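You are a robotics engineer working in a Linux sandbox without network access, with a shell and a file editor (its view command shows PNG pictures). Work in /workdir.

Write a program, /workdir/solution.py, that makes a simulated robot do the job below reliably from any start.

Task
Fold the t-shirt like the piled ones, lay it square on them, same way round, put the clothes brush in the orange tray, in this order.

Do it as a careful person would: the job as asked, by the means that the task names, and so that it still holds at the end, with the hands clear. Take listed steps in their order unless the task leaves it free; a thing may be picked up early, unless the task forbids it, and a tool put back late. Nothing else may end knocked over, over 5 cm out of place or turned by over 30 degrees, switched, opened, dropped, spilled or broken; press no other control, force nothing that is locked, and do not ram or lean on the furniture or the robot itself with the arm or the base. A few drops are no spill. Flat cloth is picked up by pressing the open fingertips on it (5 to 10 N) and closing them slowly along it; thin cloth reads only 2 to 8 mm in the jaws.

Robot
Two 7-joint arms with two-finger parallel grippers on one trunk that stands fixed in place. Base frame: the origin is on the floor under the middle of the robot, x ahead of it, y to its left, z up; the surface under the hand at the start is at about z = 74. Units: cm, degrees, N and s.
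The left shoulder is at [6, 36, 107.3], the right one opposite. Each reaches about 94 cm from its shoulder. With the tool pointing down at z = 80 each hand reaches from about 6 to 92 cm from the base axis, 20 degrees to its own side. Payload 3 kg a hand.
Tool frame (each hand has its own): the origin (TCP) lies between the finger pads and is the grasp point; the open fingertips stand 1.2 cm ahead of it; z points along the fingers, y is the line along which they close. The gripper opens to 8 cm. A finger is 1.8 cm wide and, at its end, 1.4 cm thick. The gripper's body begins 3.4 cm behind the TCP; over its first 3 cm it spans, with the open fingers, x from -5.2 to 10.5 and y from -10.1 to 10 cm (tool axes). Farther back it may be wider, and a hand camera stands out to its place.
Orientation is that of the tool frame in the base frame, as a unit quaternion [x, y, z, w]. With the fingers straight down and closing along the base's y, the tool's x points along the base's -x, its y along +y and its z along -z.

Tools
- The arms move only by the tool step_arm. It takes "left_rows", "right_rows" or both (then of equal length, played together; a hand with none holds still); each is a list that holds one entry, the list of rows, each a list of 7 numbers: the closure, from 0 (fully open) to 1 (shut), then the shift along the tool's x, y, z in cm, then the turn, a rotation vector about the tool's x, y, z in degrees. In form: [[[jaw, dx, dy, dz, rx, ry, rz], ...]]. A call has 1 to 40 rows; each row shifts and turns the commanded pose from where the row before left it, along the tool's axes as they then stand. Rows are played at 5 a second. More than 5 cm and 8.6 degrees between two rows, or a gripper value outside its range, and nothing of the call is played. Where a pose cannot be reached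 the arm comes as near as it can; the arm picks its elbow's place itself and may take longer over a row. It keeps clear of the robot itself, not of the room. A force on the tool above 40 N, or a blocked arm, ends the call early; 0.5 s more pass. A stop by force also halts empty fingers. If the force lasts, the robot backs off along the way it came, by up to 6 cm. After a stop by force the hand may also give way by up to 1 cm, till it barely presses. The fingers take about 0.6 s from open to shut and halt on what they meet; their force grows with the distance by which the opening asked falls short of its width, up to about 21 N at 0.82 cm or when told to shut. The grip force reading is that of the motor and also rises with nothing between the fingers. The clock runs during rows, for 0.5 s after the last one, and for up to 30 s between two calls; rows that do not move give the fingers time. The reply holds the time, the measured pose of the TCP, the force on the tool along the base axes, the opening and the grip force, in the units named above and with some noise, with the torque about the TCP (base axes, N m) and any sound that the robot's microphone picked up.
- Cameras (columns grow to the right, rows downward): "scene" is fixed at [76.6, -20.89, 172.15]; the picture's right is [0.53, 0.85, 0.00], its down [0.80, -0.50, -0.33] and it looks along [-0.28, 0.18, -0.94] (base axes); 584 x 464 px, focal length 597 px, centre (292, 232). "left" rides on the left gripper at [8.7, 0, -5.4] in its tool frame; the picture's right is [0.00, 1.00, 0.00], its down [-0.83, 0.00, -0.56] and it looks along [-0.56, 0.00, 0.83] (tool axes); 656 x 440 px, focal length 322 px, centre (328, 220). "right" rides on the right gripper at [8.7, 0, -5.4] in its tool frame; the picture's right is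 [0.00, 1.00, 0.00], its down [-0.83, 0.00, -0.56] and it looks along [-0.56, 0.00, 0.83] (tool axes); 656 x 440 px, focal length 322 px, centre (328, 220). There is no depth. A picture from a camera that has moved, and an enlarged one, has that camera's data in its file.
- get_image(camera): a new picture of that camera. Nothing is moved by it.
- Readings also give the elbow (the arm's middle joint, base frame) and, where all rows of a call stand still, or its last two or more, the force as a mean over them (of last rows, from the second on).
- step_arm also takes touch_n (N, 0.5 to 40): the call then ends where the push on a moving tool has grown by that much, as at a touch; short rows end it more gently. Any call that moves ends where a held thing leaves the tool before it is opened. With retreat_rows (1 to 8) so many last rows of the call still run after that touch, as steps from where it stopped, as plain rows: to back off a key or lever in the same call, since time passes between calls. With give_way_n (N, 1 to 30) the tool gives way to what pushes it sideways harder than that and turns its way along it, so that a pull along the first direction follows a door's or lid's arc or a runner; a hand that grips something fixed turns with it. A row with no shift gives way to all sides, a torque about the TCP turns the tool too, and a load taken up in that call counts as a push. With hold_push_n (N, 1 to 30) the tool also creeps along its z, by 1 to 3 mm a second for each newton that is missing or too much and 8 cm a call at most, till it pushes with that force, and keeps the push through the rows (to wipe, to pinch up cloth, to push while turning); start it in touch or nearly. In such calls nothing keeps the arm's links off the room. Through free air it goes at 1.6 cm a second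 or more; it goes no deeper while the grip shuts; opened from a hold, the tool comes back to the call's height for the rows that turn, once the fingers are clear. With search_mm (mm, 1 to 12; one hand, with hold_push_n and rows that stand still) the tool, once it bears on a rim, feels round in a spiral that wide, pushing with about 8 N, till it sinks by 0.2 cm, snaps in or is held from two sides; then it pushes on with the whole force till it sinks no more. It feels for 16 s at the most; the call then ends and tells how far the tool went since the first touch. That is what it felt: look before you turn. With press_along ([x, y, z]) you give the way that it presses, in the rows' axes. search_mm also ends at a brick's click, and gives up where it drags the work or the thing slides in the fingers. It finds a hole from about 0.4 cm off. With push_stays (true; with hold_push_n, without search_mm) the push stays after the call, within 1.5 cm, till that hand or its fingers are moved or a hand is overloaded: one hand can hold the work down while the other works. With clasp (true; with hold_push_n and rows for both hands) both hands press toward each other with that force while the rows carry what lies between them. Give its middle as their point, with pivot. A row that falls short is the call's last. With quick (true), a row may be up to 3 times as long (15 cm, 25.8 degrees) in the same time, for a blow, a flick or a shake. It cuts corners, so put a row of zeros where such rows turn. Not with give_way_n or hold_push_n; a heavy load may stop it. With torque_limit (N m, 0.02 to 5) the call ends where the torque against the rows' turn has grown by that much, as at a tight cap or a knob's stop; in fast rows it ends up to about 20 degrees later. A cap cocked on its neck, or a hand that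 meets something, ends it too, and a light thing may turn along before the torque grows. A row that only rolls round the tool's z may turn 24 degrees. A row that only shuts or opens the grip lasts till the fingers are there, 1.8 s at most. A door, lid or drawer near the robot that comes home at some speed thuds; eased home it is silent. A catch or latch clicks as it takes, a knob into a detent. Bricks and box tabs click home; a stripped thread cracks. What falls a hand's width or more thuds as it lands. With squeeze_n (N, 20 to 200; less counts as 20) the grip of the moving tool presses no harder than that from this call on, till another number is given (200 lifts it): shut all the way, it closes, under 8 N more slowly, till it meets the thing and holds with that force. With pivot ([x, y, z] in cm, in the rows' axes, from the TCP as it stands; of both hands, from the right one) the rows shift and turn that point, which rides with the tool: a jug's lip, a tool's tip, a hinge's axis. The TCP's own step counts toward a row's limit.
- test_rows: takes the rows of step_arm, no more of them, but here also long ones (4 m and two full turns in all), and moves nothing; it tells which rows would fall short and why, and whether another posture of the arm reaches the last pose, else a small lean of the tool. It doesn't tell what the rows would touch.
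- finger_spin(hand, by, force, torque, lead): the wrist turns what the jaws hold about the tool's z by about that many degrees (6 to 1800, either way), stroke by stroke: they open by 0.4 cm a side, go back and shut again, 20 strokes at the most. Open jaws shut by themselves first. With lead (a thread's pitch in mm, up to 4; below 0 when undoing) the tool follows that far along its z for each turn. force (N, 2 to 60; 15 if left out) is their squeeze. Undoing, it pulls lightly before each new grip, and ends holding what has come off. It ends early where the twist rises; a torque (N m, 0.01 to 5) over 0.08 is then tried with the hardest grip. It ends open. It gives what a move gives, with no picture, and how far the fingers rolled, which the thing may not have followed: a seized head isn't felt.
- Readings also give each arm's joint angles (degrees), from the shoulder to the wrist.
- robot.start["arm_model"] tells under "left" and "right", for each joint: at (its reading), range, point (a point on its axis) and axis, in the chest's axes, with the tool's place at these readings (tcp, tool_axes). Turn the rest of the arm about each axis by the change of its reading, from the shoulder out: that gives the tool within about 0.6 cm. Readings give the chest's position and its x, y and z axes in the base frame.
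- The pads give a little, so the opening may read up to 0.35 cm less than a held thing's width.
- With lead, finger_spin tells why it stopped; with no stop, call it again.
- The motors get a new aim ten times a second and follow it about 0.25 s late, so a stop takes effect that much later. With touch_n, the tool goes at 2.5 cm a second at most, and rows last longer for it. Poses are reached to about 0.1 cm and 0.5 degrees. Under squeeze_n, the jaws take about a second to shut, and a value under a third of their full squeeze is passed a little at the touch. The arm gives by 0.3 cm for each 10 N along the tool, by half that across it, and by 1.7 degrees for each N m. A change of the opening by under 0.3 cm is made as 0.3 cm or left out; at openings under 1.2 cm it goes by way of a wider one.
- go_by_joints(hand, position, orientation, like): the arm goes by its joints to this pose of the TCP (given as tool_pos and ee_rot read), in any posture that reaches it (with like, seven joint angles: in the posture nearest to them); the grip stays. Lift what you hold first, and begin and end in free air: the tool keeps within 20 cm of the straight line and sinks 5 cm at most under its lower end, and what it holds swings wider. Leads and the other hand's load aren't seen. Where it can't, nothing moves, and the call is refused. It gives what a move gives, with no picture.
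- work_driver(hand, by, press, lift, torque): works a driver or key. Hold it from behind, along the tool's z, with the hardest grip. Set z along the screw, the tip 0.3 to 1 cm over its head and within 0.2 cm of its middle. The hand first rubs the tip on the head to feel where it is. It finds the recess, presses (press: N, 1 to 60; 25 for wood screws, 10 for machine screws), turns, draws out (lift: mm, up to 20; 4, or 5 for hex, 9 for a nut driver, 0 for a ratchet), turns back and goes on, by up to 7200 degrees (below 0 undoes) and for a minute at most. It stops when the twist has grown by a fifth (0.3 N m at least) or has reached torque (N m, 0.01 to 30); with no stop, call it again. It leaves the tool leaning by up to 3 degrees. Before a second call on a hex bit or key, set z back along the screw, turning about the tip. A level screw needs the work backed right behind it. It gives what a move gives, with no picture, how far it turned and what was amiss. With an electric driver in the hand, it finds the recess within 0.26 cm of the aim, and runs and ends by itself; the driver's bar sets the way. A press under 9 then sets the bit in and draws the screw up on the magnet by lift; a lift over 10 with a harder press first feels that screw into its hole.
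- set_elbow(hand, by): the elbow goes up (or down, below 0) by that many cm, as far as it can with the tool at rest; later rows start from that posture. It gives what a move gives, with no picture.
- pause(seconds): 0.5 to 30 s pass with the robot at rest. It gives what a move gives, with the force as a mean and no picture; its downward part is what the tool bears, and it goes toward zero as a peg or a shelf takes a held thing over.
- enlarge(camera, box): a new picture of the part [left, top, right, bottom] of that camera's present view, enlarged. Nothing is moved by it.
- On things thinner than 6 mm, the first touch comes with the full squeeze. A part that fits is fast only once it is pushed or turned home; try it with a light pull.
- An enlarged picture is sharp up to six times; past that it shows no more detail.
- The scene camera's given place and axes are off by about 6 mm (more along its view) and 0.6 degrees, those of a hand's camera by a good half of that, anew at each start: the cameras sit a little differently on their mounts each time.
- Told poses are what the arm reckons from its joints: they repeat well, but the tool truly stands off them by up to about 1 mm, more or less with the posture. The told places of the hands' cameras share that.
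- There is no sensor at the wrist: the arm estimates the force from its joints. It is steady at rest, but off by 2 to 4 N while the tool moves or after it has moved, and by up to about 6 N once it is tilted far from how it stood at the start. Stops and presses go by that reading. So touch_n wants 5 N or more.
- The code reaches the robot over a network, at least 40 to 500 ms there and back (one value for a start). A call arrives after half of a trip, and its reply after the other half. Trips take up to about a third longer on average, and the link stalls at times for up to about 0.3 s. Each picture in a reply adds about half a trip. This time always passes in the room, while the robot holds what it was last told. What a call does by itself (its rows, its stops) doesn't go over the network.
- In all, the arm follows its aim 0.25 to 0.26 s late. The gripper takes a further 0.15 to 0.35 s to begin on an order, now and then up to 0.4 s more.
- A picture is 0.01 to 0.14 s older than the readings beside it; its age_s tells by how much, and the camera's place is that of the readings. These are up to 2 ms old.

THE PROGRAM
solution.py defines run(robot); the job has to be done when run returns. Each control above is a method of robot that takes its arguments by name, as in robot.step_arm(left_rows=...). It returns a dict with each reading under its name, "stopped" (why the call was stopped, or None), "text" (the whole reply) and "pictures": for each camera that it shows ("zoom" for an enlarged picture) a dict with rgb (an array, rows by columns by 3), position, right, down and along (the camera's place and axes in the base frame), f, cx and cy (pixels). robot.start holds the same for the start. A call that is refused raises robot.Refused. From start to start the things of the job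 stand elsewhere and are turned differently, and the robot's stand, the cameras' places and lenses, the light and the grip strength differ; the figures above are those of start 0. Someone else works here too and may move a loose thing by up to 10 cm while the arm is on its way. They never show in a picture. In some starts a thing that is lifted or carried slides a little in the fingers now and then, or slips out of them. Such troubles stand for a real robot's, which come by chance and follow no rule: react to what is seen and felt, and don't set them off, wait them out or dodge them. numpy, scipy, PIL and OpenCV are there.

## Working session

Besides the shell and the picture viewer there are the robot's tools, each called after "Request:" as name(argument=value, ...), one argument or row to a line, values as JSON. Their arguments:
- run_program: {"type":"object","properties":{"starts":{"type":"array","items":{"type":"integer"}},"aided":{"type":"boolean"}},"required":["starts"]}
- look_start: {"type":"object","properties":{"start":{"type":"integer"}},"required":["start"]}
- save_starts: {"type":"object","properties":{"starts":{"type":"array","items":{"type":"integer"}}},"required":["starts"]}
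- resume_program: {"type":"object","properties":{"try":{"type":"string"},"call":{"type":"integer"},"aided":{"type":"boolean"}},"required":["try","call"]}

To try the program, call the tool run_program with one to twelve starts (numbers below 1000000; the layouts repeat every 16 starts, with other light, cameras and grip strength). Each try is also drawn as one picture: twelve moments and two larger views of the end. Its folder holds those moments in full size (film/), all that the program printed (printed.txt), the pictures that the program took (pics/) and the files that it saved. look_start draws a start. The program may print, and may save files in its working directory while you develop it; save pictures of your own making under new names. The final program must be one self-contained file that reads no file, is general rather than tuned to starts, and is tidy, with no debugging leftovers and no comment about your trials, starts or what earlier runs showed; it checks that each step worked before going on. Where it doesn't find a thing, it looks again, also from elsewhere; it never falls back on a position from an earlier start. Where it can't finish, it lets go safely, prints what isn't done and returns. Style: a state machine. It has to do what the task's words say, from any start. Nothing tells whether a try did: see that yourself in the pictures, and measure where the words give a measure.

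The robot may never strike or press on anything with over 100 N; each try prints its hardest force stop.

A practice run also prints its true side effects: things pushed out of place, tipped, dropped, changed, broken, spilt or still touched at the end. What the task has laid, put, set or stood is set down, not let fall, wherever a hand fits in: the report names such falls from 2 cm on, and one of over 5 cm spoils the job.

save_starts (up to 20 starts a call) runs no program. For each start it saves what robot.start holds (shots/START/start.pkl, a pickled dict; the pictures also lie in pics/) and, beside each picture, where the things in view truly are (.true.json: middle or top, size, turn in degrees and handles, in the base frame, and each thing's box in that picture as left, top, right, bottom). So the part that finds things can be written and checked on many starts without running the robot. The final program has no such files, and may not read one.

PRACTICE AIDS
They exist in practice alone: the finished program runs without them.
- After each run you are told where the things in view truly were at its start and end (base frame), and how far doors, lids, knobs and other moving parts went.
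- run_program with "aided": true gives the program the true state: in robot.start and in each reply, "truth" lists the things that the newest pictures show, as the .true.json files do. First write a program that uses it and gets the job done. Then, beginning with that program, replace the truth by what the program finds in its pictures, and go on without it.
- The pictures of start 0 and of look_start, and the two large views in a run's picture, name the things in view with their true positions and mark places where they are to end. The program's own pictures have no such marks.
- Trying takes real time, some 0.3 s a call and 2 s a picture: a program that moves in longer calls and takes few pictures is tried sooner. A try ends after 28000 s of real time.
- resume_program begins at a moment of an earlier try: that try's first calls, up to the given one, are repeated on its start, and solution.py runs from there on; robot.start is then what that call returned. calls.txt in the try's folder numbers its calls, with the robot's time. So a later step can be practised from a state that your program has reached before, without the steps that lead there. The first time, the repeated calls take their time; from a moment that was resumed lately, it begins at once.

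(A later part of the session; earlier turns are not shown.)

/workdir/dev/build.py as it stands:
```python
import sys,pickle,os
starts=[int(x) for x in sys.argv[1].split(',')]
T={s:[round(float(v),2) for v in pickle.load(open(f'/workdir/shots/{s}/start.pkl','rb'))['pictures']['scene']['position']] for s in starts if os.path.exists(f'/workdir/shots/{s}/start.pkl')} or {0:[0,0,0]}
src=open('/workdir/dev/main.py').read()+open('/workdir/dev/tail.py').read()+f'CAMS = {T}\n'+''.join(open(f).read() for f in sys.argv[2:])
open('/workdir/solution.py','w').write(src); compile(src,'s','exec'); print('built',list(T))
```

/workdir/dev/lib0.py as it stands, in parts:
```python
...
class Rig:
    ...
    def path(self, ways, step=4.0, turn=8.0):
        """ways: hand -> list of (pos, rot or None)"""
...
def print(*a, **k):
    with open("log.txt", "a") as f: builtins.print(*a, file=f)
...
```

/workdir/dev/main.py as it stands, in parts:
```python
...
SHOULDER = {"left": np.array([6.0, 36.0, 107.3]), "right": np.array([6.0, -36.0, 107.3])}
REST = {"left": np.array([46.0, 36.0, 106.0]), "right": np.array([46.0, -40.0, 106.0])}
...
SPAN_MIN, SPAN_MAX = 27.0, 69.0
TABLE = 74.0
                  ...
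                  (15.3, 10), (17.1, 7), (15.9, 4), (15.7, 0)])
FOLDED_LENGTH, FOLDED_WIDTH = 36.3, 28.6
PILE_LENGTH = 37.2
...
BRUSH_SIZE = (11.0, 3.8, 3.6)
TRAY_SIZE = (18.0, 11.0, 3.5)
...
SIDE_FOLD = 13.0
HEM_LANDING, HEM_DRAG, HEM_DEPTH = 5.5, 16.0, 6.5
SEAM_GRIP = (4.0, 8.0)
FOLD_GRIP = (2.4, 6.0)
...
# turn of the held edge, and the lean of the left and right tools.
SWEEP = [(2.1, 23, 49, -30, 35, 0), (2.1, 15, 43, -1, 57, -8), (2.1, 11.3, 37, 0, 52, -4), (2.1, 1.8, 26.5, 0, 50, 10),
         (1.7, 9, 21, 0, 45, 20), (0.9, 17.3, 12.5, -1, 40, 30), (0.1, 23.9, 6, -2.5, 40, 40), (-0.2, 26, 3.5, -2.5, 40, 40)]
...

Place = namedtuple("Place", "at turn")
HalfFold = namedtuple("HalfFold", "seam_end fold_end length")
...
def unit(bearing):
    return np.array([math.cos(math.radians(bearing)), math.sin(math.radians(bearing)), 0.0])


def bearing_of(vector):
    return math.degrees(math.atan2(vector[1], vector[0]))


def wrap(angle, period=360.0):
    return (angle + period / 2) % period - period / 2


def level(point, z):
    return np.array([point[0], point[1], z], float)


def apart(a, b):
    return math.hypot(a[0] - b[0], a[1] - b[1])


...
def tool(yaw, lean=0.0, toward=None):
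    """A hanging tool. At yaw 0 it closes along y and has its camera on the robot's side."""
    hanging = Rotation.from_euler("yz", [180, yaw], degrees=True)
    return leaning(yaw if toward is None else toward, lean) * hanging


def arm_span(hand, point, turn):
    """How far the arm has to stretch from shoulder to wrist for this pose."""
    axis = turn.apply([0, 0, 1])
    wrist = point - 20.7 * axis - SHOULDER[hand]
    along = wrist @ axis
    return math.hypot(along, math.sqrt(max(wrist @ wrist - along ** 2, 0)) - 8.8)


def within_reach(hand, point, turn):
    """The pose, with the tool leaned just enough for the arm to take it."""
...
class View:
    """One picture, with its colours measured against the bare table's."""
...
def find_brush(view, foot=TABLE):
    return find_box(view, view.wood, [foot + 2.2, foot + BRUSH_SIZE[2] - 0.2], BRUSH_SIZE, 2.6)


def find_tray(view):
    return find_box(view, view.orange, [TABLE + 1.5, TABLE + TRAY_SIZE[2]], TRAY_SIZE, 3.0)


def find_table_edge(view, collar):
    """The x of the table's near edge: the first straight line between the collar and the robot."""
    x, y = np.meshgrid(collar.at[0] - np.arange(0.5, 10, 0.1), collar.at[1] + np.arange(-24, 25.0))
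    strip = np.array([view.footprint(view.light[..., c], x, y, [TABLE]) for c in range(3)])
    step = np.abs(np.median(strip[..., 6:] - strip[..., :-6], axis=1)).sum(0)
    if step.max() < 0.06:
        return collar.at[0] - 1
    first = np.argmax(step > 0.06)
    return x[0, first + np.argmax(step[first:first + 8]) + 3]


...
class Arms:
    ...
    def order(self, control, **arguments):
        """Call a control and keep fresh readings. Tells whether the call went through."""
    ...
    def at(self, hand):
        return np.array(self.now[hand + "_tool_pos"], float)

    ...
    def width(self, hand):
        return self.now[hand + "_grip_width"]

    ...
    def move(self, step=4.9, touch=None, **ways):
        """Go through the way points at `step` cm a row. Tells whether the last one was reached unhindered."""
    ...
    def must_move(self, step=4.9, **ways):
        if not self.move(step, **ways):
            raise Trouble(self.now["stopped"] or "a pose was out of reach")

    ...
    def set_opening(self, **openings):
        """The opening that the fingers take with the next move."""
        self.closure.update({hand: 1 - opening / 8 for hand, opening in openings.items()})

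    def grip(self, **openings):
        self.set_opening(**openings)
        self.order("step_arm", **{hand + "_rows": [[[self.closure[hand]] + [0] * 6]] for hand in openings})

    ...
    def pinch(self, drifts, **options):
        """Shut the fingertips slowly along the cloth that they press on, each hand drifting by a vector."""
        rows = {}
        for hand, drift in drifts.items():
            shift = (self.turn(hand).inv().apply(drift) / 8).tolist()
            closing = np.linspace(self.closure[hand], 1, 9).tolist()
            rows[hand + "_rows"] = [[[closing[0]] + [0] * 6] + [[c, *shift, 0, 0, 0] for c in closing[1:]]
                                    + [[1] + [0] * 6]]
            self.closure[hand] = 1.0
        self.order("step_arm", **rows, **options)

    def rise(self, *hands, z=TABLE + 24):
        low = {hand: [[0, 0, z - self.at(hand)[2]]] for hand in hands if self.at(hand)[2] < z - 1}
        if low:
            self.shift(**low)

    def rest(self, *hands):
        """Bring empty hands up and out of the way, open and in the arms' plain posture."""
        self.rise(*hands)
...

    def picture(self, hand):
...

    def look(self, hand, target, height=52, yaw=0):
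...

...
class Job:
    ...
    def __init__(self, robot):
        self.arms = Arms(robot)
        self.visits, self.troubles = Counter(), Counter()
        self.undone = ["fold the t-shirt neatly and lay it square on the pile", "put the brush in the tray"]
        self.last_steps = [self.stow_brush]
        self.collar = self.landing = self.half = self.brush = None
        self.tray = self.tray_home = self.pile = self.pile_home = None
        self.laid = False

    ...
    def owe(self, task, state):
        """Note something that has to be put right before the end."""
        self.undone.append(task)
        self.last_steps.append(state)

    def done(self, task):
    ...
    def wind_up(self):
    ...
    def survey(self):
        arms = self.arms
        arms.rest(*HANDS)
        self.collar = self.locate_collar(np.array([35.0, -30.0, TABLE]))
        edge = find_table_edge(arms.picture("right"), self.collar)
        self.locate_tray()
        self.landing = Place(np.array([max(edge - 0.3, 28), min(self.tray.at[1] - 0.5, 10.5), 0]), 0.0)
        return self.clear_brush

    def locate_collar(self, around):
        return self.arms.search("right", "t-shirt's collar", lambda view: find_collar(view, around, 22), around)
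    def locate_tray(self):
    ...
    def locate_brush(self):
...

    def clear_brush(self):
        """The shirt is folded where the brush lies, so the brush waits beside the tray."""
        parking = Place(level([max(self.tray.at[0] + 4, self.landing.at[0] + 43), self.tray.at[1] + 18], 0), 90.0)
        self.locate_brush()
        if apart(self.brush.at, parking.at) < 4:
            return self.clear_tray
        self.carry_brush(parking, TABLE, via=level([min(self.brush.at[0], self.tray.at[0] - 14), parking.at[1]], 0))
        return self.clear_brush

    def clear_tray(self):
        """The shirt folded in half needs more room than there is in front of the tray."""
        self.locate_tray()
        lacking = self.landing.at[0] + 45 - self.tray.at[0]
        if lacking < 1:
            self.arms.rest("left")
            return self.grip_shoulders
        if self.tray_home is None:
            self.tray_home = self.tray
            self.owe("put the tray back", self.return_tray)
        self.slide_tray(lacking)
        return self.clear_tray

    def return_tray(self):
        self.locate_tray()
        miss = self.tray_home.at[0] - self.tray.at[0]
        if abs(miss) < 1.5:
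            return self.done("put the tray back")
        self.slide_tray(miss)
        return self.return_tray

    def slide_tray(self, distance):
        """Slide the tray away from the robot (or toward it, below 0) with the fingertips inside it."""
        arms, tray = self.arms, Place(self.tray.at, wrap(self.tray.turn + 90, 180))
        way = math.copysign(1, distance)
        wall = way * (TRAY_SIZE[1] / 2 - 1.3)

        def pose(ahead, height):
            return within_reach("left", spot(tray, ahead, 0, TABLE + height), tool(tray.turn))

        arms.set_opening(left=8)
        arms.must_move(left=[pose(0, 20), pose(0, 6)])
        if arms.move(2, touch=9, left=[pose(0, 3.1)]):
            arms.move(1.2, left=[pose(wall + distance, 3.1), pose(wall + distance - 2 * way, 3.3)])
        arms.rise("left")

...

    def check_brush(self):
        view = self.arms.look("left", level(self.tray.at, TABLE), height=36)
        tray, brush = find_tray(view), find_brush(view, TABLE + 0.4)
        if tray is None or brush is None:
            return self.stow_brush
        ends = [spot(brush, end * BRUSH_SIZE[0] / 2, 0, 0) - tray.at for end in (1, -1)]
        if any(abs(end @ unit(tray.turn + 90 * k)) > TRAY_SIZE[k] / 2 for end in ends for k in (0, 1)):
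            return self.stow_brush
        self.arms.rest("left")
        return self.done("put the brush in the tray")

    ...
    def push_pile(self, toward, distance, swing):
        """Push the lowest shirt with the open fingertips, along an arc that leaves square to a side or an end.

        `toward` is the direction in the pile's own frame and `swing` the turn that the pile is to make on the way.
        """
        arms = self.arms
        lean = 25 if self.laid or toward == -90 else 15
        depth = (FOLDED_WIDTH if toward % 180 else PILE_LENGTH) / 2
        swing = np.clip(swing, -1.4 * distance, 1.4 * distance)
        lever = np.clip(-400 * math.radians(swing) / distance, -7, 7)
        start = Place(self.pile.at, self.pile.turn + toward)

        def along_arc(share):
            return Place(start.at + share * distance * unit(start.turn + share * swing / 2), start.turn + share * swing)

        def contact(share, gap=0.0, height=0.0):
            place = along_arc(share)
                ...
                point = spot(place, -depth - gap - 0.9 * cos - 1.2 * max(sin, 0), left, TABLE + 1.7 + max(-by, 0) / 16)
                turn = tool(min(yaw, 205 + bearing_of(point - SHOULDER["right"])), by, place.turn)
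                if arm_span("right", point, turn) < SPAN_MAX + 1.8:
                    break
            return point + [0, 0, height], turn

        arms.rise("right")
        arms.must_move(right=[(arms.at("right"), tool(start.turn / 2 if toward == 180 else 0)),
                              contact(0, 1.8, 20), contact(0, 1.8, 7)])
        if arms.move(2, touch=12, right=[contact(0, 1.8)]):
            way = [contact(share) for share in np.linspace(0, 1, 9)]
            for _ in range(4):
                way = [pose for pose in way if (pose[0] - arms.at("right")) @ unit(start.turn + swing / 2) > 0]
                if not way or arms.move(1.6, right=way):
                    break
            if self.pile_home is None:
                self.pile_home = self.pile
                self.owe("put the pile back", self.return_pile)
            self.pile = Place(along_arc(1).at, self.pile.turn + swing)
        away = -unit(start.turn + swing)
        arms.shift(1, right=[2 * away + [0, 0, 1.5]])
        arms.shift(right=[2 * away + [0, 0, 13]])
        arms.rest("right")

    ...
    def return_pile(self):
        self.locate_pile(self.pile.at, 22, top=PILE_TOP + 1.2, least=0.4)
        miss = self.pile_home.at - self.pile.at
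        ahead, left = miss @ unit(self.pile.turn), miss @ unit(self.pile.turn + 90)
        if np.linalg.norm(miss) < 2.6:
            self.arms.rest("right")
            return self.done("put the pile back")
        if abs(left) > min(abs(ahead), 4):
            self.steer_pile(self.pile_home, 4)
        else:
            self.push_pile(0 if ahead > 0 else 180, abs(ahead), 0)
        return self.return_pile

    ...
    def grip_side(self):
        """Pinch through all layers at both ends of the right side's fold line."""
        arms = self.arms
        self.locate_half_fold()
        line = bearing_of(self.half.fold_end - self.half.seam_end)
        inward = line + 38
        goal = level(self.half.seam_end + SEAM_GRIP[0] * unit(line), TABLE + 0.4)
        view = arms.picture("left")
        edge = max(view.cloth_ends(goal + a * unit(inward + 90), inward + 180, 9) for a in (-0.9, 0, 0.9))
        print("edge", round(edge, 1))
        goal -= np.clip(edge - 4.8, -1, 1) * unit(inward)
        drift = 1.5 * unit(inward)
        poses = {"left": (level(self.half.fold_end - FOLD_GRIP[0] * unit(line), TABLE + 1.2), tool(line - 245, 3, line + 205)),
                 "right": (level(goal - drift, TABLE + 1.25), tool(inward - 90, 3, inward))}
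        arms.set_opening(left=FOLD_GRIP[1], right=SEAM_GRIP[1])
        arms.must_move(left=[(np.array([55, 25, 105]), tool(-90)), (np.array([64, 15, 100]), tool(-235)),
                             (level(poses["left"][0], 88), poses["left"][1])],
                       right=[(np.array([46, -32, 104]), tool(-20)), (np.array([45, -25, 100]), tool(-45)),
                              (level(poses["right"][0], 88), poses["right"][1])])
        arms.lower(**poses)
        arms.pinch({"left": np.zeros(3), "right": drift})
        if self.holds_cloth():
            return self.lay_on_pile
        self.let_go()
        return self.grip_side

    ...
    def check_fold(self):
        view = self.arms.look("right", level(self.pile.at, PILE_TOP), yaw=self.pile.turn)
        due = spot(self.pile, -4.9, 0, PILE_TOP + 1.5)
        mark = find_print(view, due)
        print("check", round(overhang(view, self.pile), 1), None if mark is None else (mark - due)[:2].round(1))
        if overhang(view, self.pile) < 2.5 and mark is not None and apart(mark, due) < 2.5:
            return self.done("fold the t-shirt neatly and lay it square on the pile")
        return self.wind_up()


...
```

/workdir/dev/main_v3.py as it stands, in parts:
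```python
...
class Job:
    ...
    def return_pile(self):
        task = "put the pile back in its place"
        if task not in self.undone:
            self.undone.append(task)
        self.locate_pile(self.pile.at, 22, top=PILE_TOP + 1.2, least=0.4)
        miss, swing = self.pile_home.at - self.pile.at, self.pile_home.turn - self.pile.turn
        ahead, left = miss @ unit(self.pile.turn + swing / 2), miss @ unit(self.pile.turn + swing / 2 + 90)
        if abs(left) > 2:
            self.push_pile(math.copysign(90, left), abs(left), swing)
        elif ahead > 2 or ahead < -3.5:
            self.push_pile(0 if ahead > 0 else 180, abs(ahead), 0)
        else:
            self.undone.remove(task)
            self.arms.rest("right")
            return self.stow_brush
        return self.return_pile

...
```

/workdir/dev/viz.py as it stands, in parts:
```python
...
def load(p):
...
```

View /workdir/tmp/a.png

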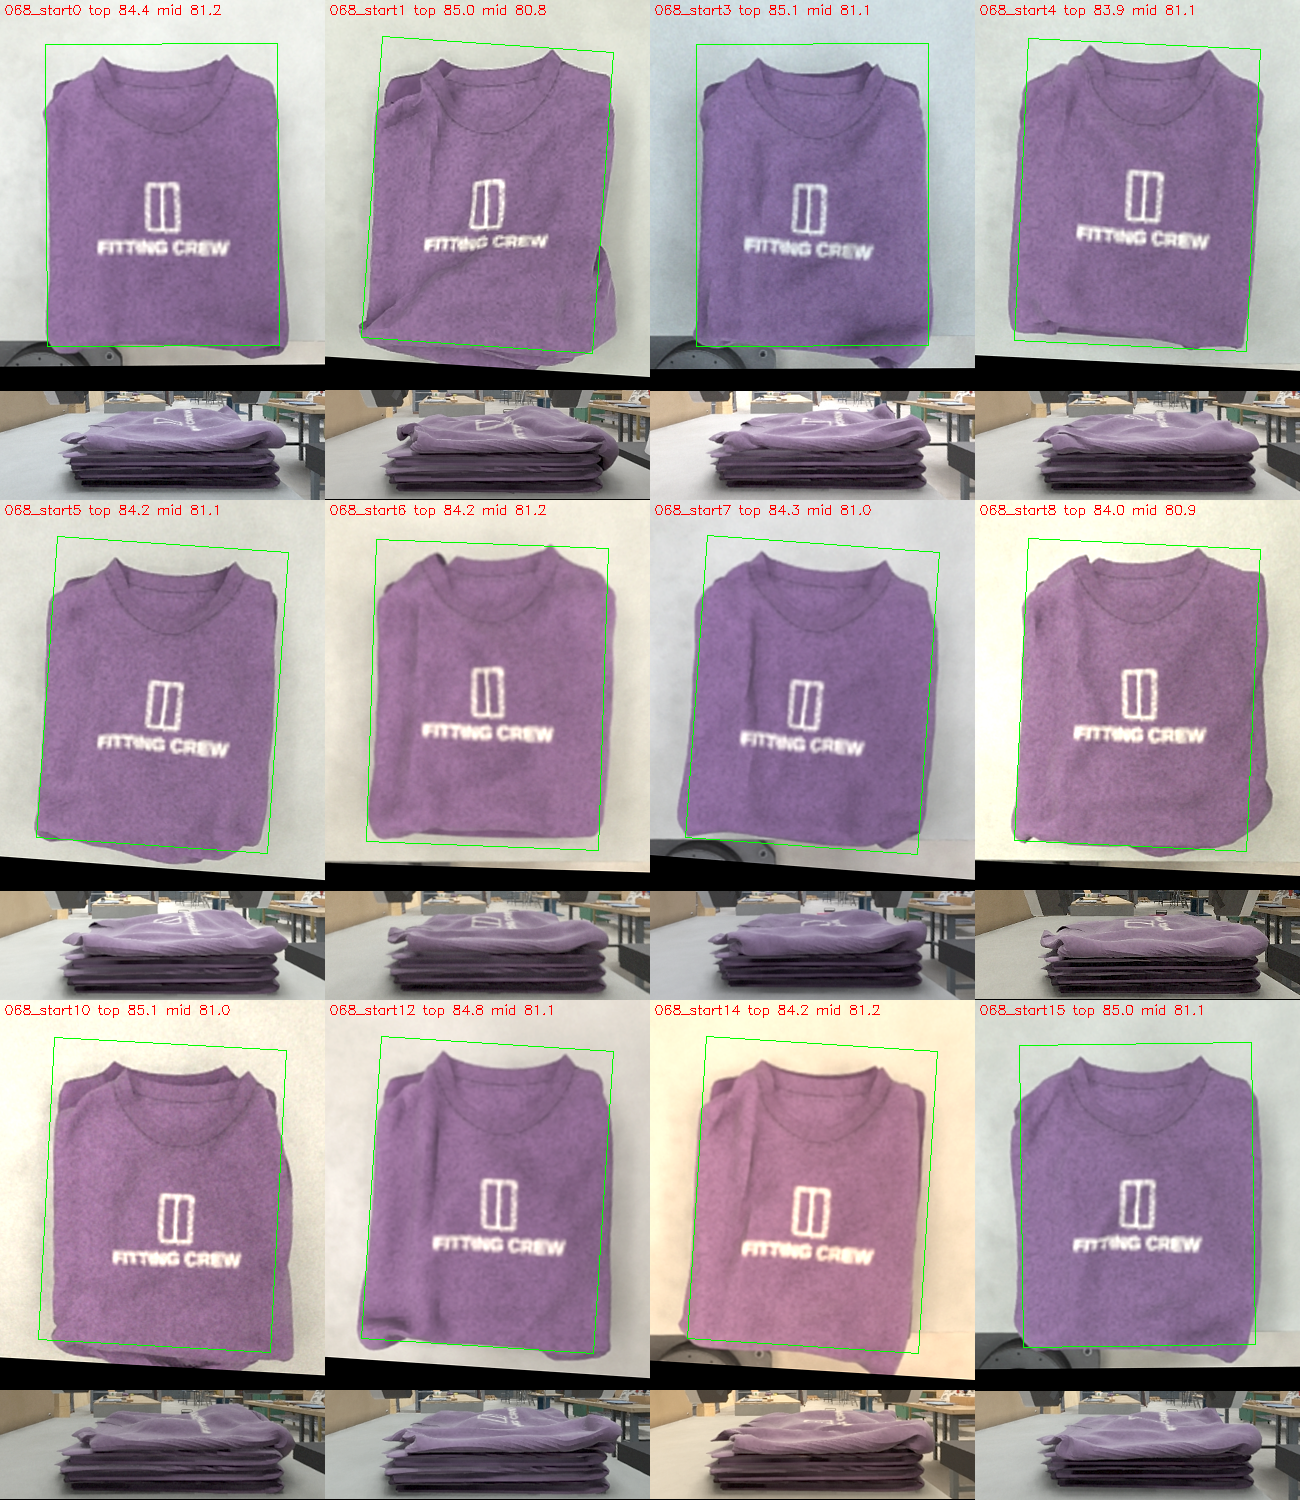

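```bash
cd /workdir/runs; for s in 1 7; do awk '/== grip_shoulders/{c=1} /== fold_in_half/{c=0} c==1' 068_start$s/log.txt | sed 's/ j=\[[^]]*\]//g' | cut -c1-170 | head -14; echo; done; for d in 068_start* 066_start*; do echo -n "$d "; grep -B3 "== fold_in_half" $d/log.txt | grep " l:" | tail -2 | sed 's/ j=\[[^]]*\]//g' | awk '{printf "%s %s %s  %s %s %s | ",$5,$6,$7,$8,$9,$10}' | sed 's/\[[0-9.-]*,[0-9.-]*,/[/g'; echo; done
```

```text
(57) == grip_shoulders after call 30
(59) 31 step 47.7 l:[46.0,36.0,106.0] F=-0.4 w=7.96 r:[31.5,-23.6,117.9] F=1.1 w=8.01
(63) 33 step 51.3 l:[31.2,-0.8,88.1] F=-0.3 w=4.75 r:[35.2,-44.6,88.0] F=-0.6 w=4.8
(67) 36 step 53.4 l:[31.1,-0.9,77.4] F=0.5 w=4.75 r:[35.1,-44.7,77.3] F=-0.8 w=4.8
(80) 37 step 55.0 l:[31.2,-1.0,75.5] F=6.3 w=4.75 r:[35.2,-44.6,75.6] F=3.4 w=4.8
(107) 38 step 57.1 l:[31.2,-1.0,75.5] F=1.1 w=3.45 r:[35.2,-44.6,75.6] F=5.7 w=3.52
(107)    STOP stopped in row 3 (right hand): the force on the tool passed its limit at 40 N (the readings are from after the
(107) == start_over after call 38
(143) 39 step 59.2 l:[31.2,-1.0,75.5] F=2.5 w=6.42 r:[35.2,-44.6,75.7] F=0.1 w=6.49
(171) 40 step 61.6 l:[31.3,-1.1,98.0] F=-2.1 w=8.01 r:[35.2,-44.7,97.9] F=0.5 w=8.01
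(175) 41 go_b 64.2 l:[46.0,35.9,106.0] F=-1.1 w=8.01 r:[35.3,-44.7,97.9] F=-0.4 w=8.01
(178) 42 go_b 66.5 l:[46.1,35.9,106.0] F=-1.4 w=8.01 r:[46.0,-40.0,106.0] F=-0.7 w=8.01
(178) == grip_shoulders after call 42
(181) 43 step 68.6 l:[46.1,35.9,106.0] F=-0.8 w=8.01 r:[31.4,-23.6,117.9] F=0.2 w=8.01

(56) == grip_shoulders after call 30
(58) 31 step 48.4 l:[46.0,36.0,106.0] F=0.0 w=8.0 r:[44.9,-30.5,118.0] F=0.3 w=8.0
(62) 33 step 52.2 l:[44.7,-7.7,87.8] F=-0.6 w=4.81 r:[48.5,-51.5,88.0] F=1.4 w=4.81
(65) 36 step 53.8 l:[44.9,-7.6,77.4] F=-0.7 w=4.81 r:[48.5,-51.5,77.4] F=-0.6 w=4.81
(78) 37 step 55.3 l:[44.8,-7.7,75.5] F=2.0 w=4.81 r:[48.6,-51.5,75.4] F=3.1 w=4.81
(163) 38 step 60.3 l:[44.8,-7.8,75.5] F=0.0 w=0.68 r:[48.7,-51.5,75.4] F=1.6 w=0.63
(163)    STOP stopped in row 8 (left hand): the held thing left the tool; the commanded pose is now the measured one

068_start0 l:[75.5] F=3.2 w=4.76  r:[75.5] F=5.0 w=4.79 | l:[75.5] F=2.6 w=0.61  r:[75.5] F=5.2 w=0.65 | 
068_start1 l:[75.5] F=3.9 w=4.8  r:[75.6] F=6.4 w=4.8 | l:[75.5] F=0.3 w=0.35  r:[75.6] F=6.7 w=0.31 | 
068_start10 l:[75.5] F=6.1 w=4.77  r:[75.4] F=8.1 w=4.8 | l:[75.5] F=4.5 w=0.68  r:[75.5] F=6.3 w=0.62 | 
068_start12 l:[75.5] F=7.6 w=4.76  r:[75.4] F=4.5 w=4.8 | l:[75.5] F=6.8 w=0.55  r:[75.4] F=6.4 w=0.27 | 
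068_start14 l:[75.4] F=3.6 w=4.75  r:[75.5] F=5.1 w=4.8 | l:[75.4] F=4.5 w=0.29  r:[75.5] F=5.1 w=0.35 | 
068_start15 l:[75.4] F=6.0 w=4.81  r:[75.4] F=4.1 w=4.81 | l:[75.4] F=6.0 w=0.32  r:[75.4] F=5.6 w=0.38 | 
068_start3 l:[75.5] F=4.9 w=4.76  r:[75.5] F=4.4 w=4.79 | l:[75.5] F=3.6 w=0.31  r:[75.5] F=3.8 w=0.34 | 
068_start4 l:[75.5] F=5.2 w=4.75  r:[75.5] F=3.3 w=4.8 | l:[75.5] F=4.9 w=0.32  r:[75.4] F=7.8 w=0.36 | 
068_start5 l:[75.4] F=11.7 w=4.75  r:[75.5] F=5.1 w=4.79 | l:[75.5] F=6.1 w=0.61  r:[75.4] F=6.7 w=0.61 | 
068_start6 l:[75.5] F=4.5 w=4.75  r:[75.5] F=9.9 w=4.81 | l:[75.5] F=2.4 w=0.38  r:[75.5] F=10.2 w=0.31 | 
068_start7 l:[75.5] F=2.0 w=4.81  r:[75.4] F=3.1 w=4.81 | l:[75.5] F=0.0 w=0.68  r:[75.4] F=1.6 w=0.63 | 
068_start8 l:[75.5] F=7.4 w=4.76  r:[75.5] F=3.7 w=4.79 | l:[75.5] F=3.6 w=0.56  r:[75.4] F=6.5 w=0.29 | 
066_start0 l:[75.6] F=-0.9 w=4.79  r:[75.7] F=0.9 w=4.79 | l:[75.4] F=7.5 w=0.37  r:[75.5] F=6.2 w=0.58 | 
066_start1 
066_start11 l:[75.7] F=1.1 w=4.76  r:[75.7] F=0.4 w=4.81 | l:[75.4] F=8.6 w=0.35  r:[75.6] F=6.0 w=0.29 | 
066_start12 l:[75.7] F=1.6 w=4.76  r:[75.7] F=0.9 w=4.8 | l:[75.5] F=8.0 w=0.31  r:[75.4] F=7.0 w=0.27 | 
066_start13 l:[75.6] F=1.2 w=4.79  r:[75.7] F=2.3 w=4.75 | l:[75.5] F=7.0 w=0.61  r:[75.6] F=7.0 w=0.3 | 
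066_start14 l:[75.7] F=1.1 w=4.75  r:[75.7] F=0.7 w=4.8 | l:[75.4] F=7.6 w=0.47  r:[75.5] F=7.0 w=0.54 | 
066_start15 l:[75.7] F=2.1 w=4.75  r:[75.6] F=2.8 w=4.81 | l:[75.4] F=7.9 w=0.31  r:[75.4] F=6.9 w=0.38 | 
066_start2 l:[75.7] F=1.6 w=4.75  r:[75.8] F=0.6 w=4.8 | l:[75.3] F=7.1 w=0.55  r:[75.5] F=7.4 w=0.31 | 
066_start3 l:[75.8] F=-0.5 w=4.76  r:[75.7] F=-0.3 w=4.79 | l:[75.4] F=7.0 w=0.28  r:[75.4] F=7.9 w=0.36 | 
066_start5 l:[75.7] F=3.0 w=4.75  r:[75.7] F=1.8 w=4.79 | l:[75.4] F=7.1 w=0.65  r:[75.5] F=4.4 w=0.32 | 
066_start7 l:[75.8] F=0.4 w=4.75  r:[75.7] F=1.6 w=4.81 | l:[75.5] F=7.4 w=0.32  r:[75.4] F=6.5 w=0.29 | 
066_start9 l:[75.7] F=-0.2 w=4.75  r:[75.8] F=1.7 w=4.8 | l:[75.5] F=9.2 w=0.53  r:[75.4] F=6.8 w=0.33 | 
```

```bash
cd /workdir/dev; cp main.py main_v7.py; python3 - <<'E'
s=open('main.py').read()
def rep(a,b,n=1):
    global s
    assert s.count(a)==n,(s.count(a),a)
    s=s.replace(a,b)
rep("FOLDED_LENGTH, FOLDED_WIDTH = 36.3, 28.6","FOLDED_LENGTH, FOLDED_WIDTH = 35.7, 28.6")
rep("HEM_LANDING, HEM_DRAG, HEM_DEPTH = 5.5, 16.0, 6.5","HEM_LANDING, HEM_DRAG, HEM_DEPTH = 4.6, 16.0, 5.3")
rep("SEAM_GRIP = (4.0, 8.0)","SEAM_GRIP = (4.3, 8.0)")
rep("(2.1, 11.3, 37, 0, 52, -4), (2.1, 1.8, 26.5, 0, 50, 10)","(2.1, 12, 37, 0, 52, -4), (2.1, 2.3, 26.5, 0, 50, 10)")
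rep("""        goal -= np.clip(edge - 4.8, -1, 1) * unit(inward)
        drift = 1.5 * unit(inward)
""","""        drift = np.clip(edge - 3.3, 1, 2.6) * unit(inward)
""")
rep('''        rows = {}
        for hand, drift in drifts.items():
            shift = (self.turn(hand).inv().apply(drift) / 8).tolist()
            closing = np.linspace(self.closure[hand], 1, 9).tolist()
            rows[hand + "_rows"] = [[[closing[0]] + [0] * 6] + [[c, *shift, 0, 0, 0] for c in closing[1:]]
                                    + [[1] + [0] * 6]]
            self.closure[hand] = 1.0
        self.order("step_arm", **rows, **options)
''','''        goals = {hand: self.at(hand) + drift for hand, drift in drifts.items()}
        for _ in range(3):
            rows = {}
            for hand, goal in goals.items():
                shift = (self.turn(hand).inv().apply(level(goal - self.at(hand), 0)) / 8).tolist()
                first, *closing = np.linspace(self.closure[hand], 1, 9).tolist()
                rows[hand + "_rows"] = [[[first] + [0] * 6] + [[c, *shift, 0, 0, 0] for c in closing] + [[1] + [0] * 6]]
            self.order("step_arm", **rows, **options)
            if not self.now["stopped"] or max(map(self.width, goals)) < 1:
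                break
            self.set_opening(**{hand: min(self.width(hand), 8) for hand in goals})
        self.set_opening(**dict.fromkeys(goals, 0))
''')
# laden approach
rep("""        lean = 25 if self.laid or toward == -90 else 15
""","""        lean = 25 if self.laid or toward == -90 else 15
        clear = 4.0 if self.laid else 1.8
""")
rep("contact(0, 1.8, 20), contact(0, 1.8, 7)])","contact(0, clear, 20), contact(0, clear, 7)])")
rep("right=[contact(0, 1.8)]):","right=[contact(0, clear)]):")
# tray
a=s.index("    def clear_brush(self):"); b=s.index("    def check_brush(self):")
s=s[:a]+'''    def clear_brush(self):
        """The shirt is folded where the brush lies, so the brush waits beside the tray."""
        self.locate_brush()
        if apart(self.brush.at, self.parking.at) < 4:
            return self.clear_tray
        self.carry_brush(self.parking, via=level([min(self.brush.at[0], self.tray.at[0] - 14), self.parking.at[1]], 0))
        return self.clear_brush

    def clear_tray(self):
        """The shirt folded in half needs more room than there is in front of the tray."""
        self.locate_tray()
        lacking = self.landing.at[0] + 45 - self.tray.at[0]
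        if lacking < 1:
            self.arms.rest("left")
            return self.grip_shoulders
        self.slide_tray(lacking * unit(0))
        return self.clear_tray

    def return_tray(self):
        self.locate_tray()
        if apart(self.tray.at, self.tray_home.at) < 2:
            return self.done(RETURN_TRAY)
        self.locate_brush()
        if self.over_tray(self.brush.at):
            self.carry_brush(self.parking)
        else:
            self.slide_tray(self.tray_home.at - self.tray.at)
        return self.return_tray

    def over_tray(self, point, margin=2.5):
        """Whether a brush at this point, lying along the tray, comes within the margin of it or over it."""
        reach = (np.array(TRAY_SIZE) + BRUSH_SIZE)[:2] / 2 + margin
        return all(abs((point - self.tray.at) @ unit(self.tray.turn + 90 * k)) < reach[k] for k in (0, 1))

    def slide_tray(self, vector):
        """Slide the tray by the larger part of a vector, across or along itself, with the fingertips inside it."""
        arms, yaw = self.arms, wrap(self.tray.turn + 90, 180)
        heading = yaw + 90 * round((bearing_of(vector) - yaw) / 90)
        stroke = vector @ unit(heading) + (3.2 if round(heading - yaw) % 180 else 4.2)

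        def pose(gone, height):
            return within_reach("left", level(self.tray.at + gone * unit(heading), TABLE + height), tool(yaw))

        arms.set_opening(left=8)
        arms.must_move(left=[pose(0, 20), pose(0, 6)])
        if arms.move(2, touch=9, left=[pose(0, 3.1)]):
            self.owe(RETURN_TRAY, self.return_tray)
            arms.move(1.2, left=[pose(stroke, 3.1), pose(stroke - 2, 3.3)])
        arms.rise("left")

    # -- the brush

    def carry_brush(self, goal, via=None):
        """Set the brush down at the goal. From too near for the left arm, the right one brings it part way."""
        arms, hand = self.arms, "left"
        if arm_span("left", level(self.brush.at, TABLE + 2.2), tool(0)) < SPAN_MIN:
            hand, goal, via = "right", Place(level([44, self.brush.at[1]], 0), self.brush.turn), None
            arms.rest("left")
            arms.move(left=[(REST["left"] + [0, 26, 4], tool(0))])
        if self.pick_brush(hand):
            steady = self.move_brush(hand, goal, via)
            if not steady and self.holds_brush(hand) and self.over_tray(arms.at(hand), 0):
                arms.shift(3.5, **{hand: [[0, 0, 5], level(self.parking.at - arms.at(hand), 5)]})
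            if self.holds_brush(hand):
                floor = TABLE + (0.4 if self.over_tray(arms.at(hand), -3) else 0)
                arms.move(1, touch=7, **{hand: [(level(arms.at(hand), floor + 2.0), arms.turn(hand))]})
            self.brush = Place(level(arms.at(hand), 0), goal.turn)
        arms.grip(**{hand: 5.8})
        arms.rise(hand)
        if hand == "right":
            arms.rest("right")

    def pick_brush(self, hand):
        arms = self.arms
        arms.set_opening(**{hand: 6.8})
        for _ in range(4):
            middle = bearing_of(self.brush.at - SHOULDER[hand]) + (-15 if hand == "left" else 0)
            turn = tool(middle + wrap(self.brush.turn - middle, 180))
            arms.must_move(**{hand: [within_reach(hand, level(self.brush.at, z), turn) for z in (98, TABLE + 12)]})
            seen = find_brush(arms.picture(hand))
            if seen is None and self.over_tray(self.brush.at, 0):
                break
            if seen is None:
                return False
            still = apart(seen.at, self.brush.at) < 1.5 and abs(wrap(seen.turn - self.brush.turn, 180)) < 6
            self.brush = seen
            if still:
                break
        if hand == "left" and arm_span(hand, level(self.brush.at, TABLE + 2.2), turn) < SPAN_MIN - 1:
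            return False
        arms.move(**{hand: [within_reach(hand, level(self.brush.at, TABLE + 7), turn)]})
        down = arms.move(2, touch=9, **{hand: [within_reach(hand, level(self.brush.at, TABLE + 2.2), turn)]})
        if down or self.over_tray(self.brush.at, 0):
            arms.grip(**{hand: 0})
        return self.holds_brush(hand)

    def holds_brush(self, hand):
        return abs(self.arms.width(hand) - BRUSH_SIZE[1]) < 0.6

    def move_brush(self, hand, goal, via):
        """Lift the brush and carry it low to above the goal. Tells whether it stayed as it was gripped."""
        arms, start = self.arms, self.arms.at(hand)
        yaw = bearing_of(arms.turn(hand).apply([-1, 0, 0]))
        spin = wrap(goal.turn - yaw, 180)
        corners = np.array([start, *([] if via is None else [via]), goal.at])[:, :2] @ [1, 1j]
        run_up = np.r_[0, np.cumsum(np.abs(np.diff(corners)))]
        shares = np.linspace(0, 1, 2 + int(run_up[-1] / 3.4))
        points = [np.array([p.real, p.imag, 0]) for p in np.interp(shares * run_up[-1], run_up, corners)]
        near = [self.over_tray(point, 4.5 if share < 0.5 else 1.5) for point, share in zip(points, shares)]
        lifts = [4.8 if any(near[max(k - 1, 0):k + 2]) else 1.5 for k in range(len(points))]
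        way = [within_reach(hand, level(point, start[2] + lift), tool(yaw + spin * min(2 * share, 1)))
               for point, lift, share in zip(points, lifts, shares)]
        gripped = arms.picture(hand)
        for leg in (way[:1], way[1:]):
            if not (arms.move(3.5, **{hand: leg}) and self.holds_brush(hand) and same_seat(gripped, arms.picture(hand))):
                return False
        return True

    def stow_brush(self):
        self.locate_tray()
        self.locate_brush()
        self.carry_brush(self.tray)
        return self.check_brush

'''+s[b:]
rep('''        view = self.arms.look("left", level(self.tray.at, TABLE), height=36)
        tray, brush = find_tray(view), find_brush(view, TABLE + 0.4)
        if tray is None or brush is None:
            return self.stow_brush
''','''        view = self.arms.look("left", level(self.tray.at, TABLE), height=36)
        tray, brush = find_tray(view), find_brush(view, TABLE + 0.4)
        if tray is None or brush is None:
            return self.stow_brush
        if apart(tray.at, self.tray_home.at) > 4 and self.visits["return_tray"] < 6:
            self.last_steps.append(self.stow_brush)
            self.owe(RETURN_TRAY, self.return_tray)
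            return self.wind_up()
''')
rep('''        self.locate_tray()
        self.landing = Place(np.array([max(edge - 0.3, 28), min(self.tray.at[1] - 0.5, 10.5), 0]), 0.0)
''','''        self.locate_tray()
        self.tray_home, (x, y, _) = self.tray, self.tray.at
        self.landing = Place(level([max(edge - 0.3, 28), min(y - 0.5, 10.5)], 0), 0.0)
        self.parking = Place(level([max(x + 4, self.landing.at[0] + 43), y + 19], 0), 90.0)
''')
rep("self.collar = self.landing = self.half = self.brush = None","self.collar = self.landing = self.half = self.brush = self.parking = None")
rep('''        self.undone.append(task)
        self.last_steps.append(state)
''','''        if task not in self.undone:
            self.undone.append(task)
        if state not in self.last_steps:
            self.last_steps.append(state)
''')
rep('''self.undone = ["fold the t-shirt neatly and lay it square on the pile", "put the brush in the tray"]''','self.undone = [FOLD, STOW]')
rep('self.done("fold the t-shirt neatly and lay it square on the pile")','self.done(FOLD)')
rep('self.done("put the brush in the tray")','self.done(STOW)')
rep('self.done("put the pile back")','self.done(RETURN_PILE)')
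rep('''            if self.pile_home is None:
                self.pile_home = self.pile
                self.owe("put the pile back", self.return_pile)
''','''            if self.pile_home is None:
                self.pile_home = self.pile
                self.owe(RETURN_PILE, self.return_pile)
''')
rep('''Place = namedtuple''','''FOLD, STOW = "fold the t-shirt neatly and lay it square on the pile", "put the brush in the tray"
RETURN_PILE, RETURN_TRAY = "put the pile back", "put the tray back"

Place = namedtuple''')
rep('''def find_table_edge(''','''def same_seat(before, after):
    """Whether the held brush covers the same part of two pictures from the hand that holds it."""
    middle = round(before.picture["cx"])
    first, second = (view.wood[:, middle - 90:middle + 90] > 0.5 for view in (before, after))
    return (first & second).sum() >= 0.8 * (first | second).sum()


def find_table_edge(''')
# the tray is owed only when it is first moved
rep('''            self.owe(RETURN_TRAY, self.return_tray)
            arms.move(1.2''','''            arms.move(1.2''')
rep('''        self.slide_tray(lacking * unit(0))
''','''        self.owe(RETURN_TRAY, self.return_tray)
        self.slide_tray(lacking * unit(0))
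''')
open('main.py','w').write(s)
E
python3 - <<'E'
import sys; sys.path.insert(0,'/workdir/dev')
from viz import *
import main as M
# seat comparison between held pictures of different carries
H=[]
for d in sorted(glob.glob('/workdir/runs/06[68]_start*')):
    hs=[]
    for f in sorted(glob.glob(d+'/snap_*brush_left.pkl'))[:14]:
        p=load(f); b=[t for t in p['truth'] if t['name']=='clothes brush']
        if b and b[0]['centre'][2]>76.4 and p['position'][2]<90: hs.append(M.View(p))
    if hs:
        H.append((d,hs))
        a=[h.wood[:,238:418]>.5 for h in hs]
        print(d[14:],[int(x.sum()) for x in a], round((a[0]&a[-1]).sum()/(a[0]|a[-1]).sum(),2), round((a[0]&(H[0][1][0].wood[:,238:418]>.5)).sum()/(a[0]|(H[0][1][0].wood[:,238:418]>.5)).sum(),2))
E
```

```text
066_start0 [39636, 36008] 0.91 1.0
066_start1 [33439, 33067] 0.97 0.81
066_start11 [37305, 34258] 0.92 0.92
066_start12 [41628, 41011] 0.97 0.88
066_start13 [40820, 38992] 0.96 0.87
066_start14 [37684, 36527] 0.96 0.92
066_start15 [36552, 36981] 0.95 0.92
066_start2 [37108, 34485] 0.93 0.9
066_start3 [36979, 36055] 0.97 0.89
066_start5 [37961, 36429] 0.96 0.94
066_start7 [35391, 33391] 0.94 0.89
066_start9 [34795] 1.0 0.88
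068_start0 [48819] 1.0 0.58
068_start1 [33312, 32651] 0.96 0.81
068_start10 [41452, 41717] 0.99 0.87
068_start12 [41801, 41411] 0.99 0.88
068_start14 [38187, 39537] 0.95 0.94
068_start15 [37096] 1.0 0.94
068_start3 [36200, 37463] 0.96 0.9
068_start4 [38828, 38403] 0.99 0.83
068_start5 [38168, 36809] 0.96 0.95
068_start6 [40428, 37210] 0.92 0.92
068_start7 [34224] 1.0 0.86
068_start8 [36040, 36024] 0.98 0.8
```

```bash
cd /workdir; echo 'STOP_AT = None' > dev/v.py; python3 dev/build.py 0,1,2,3,4,5,6,7,8,9,10,11,12,13,14,15 dev/v.py; python3 -m pyflakes dev/main.py 2>/dev/null
```

```text
built [0, 1, 2, 3, 4, 5, 6, 7, 8, 9, 10, 11, 12, 13, 14, 15]
```

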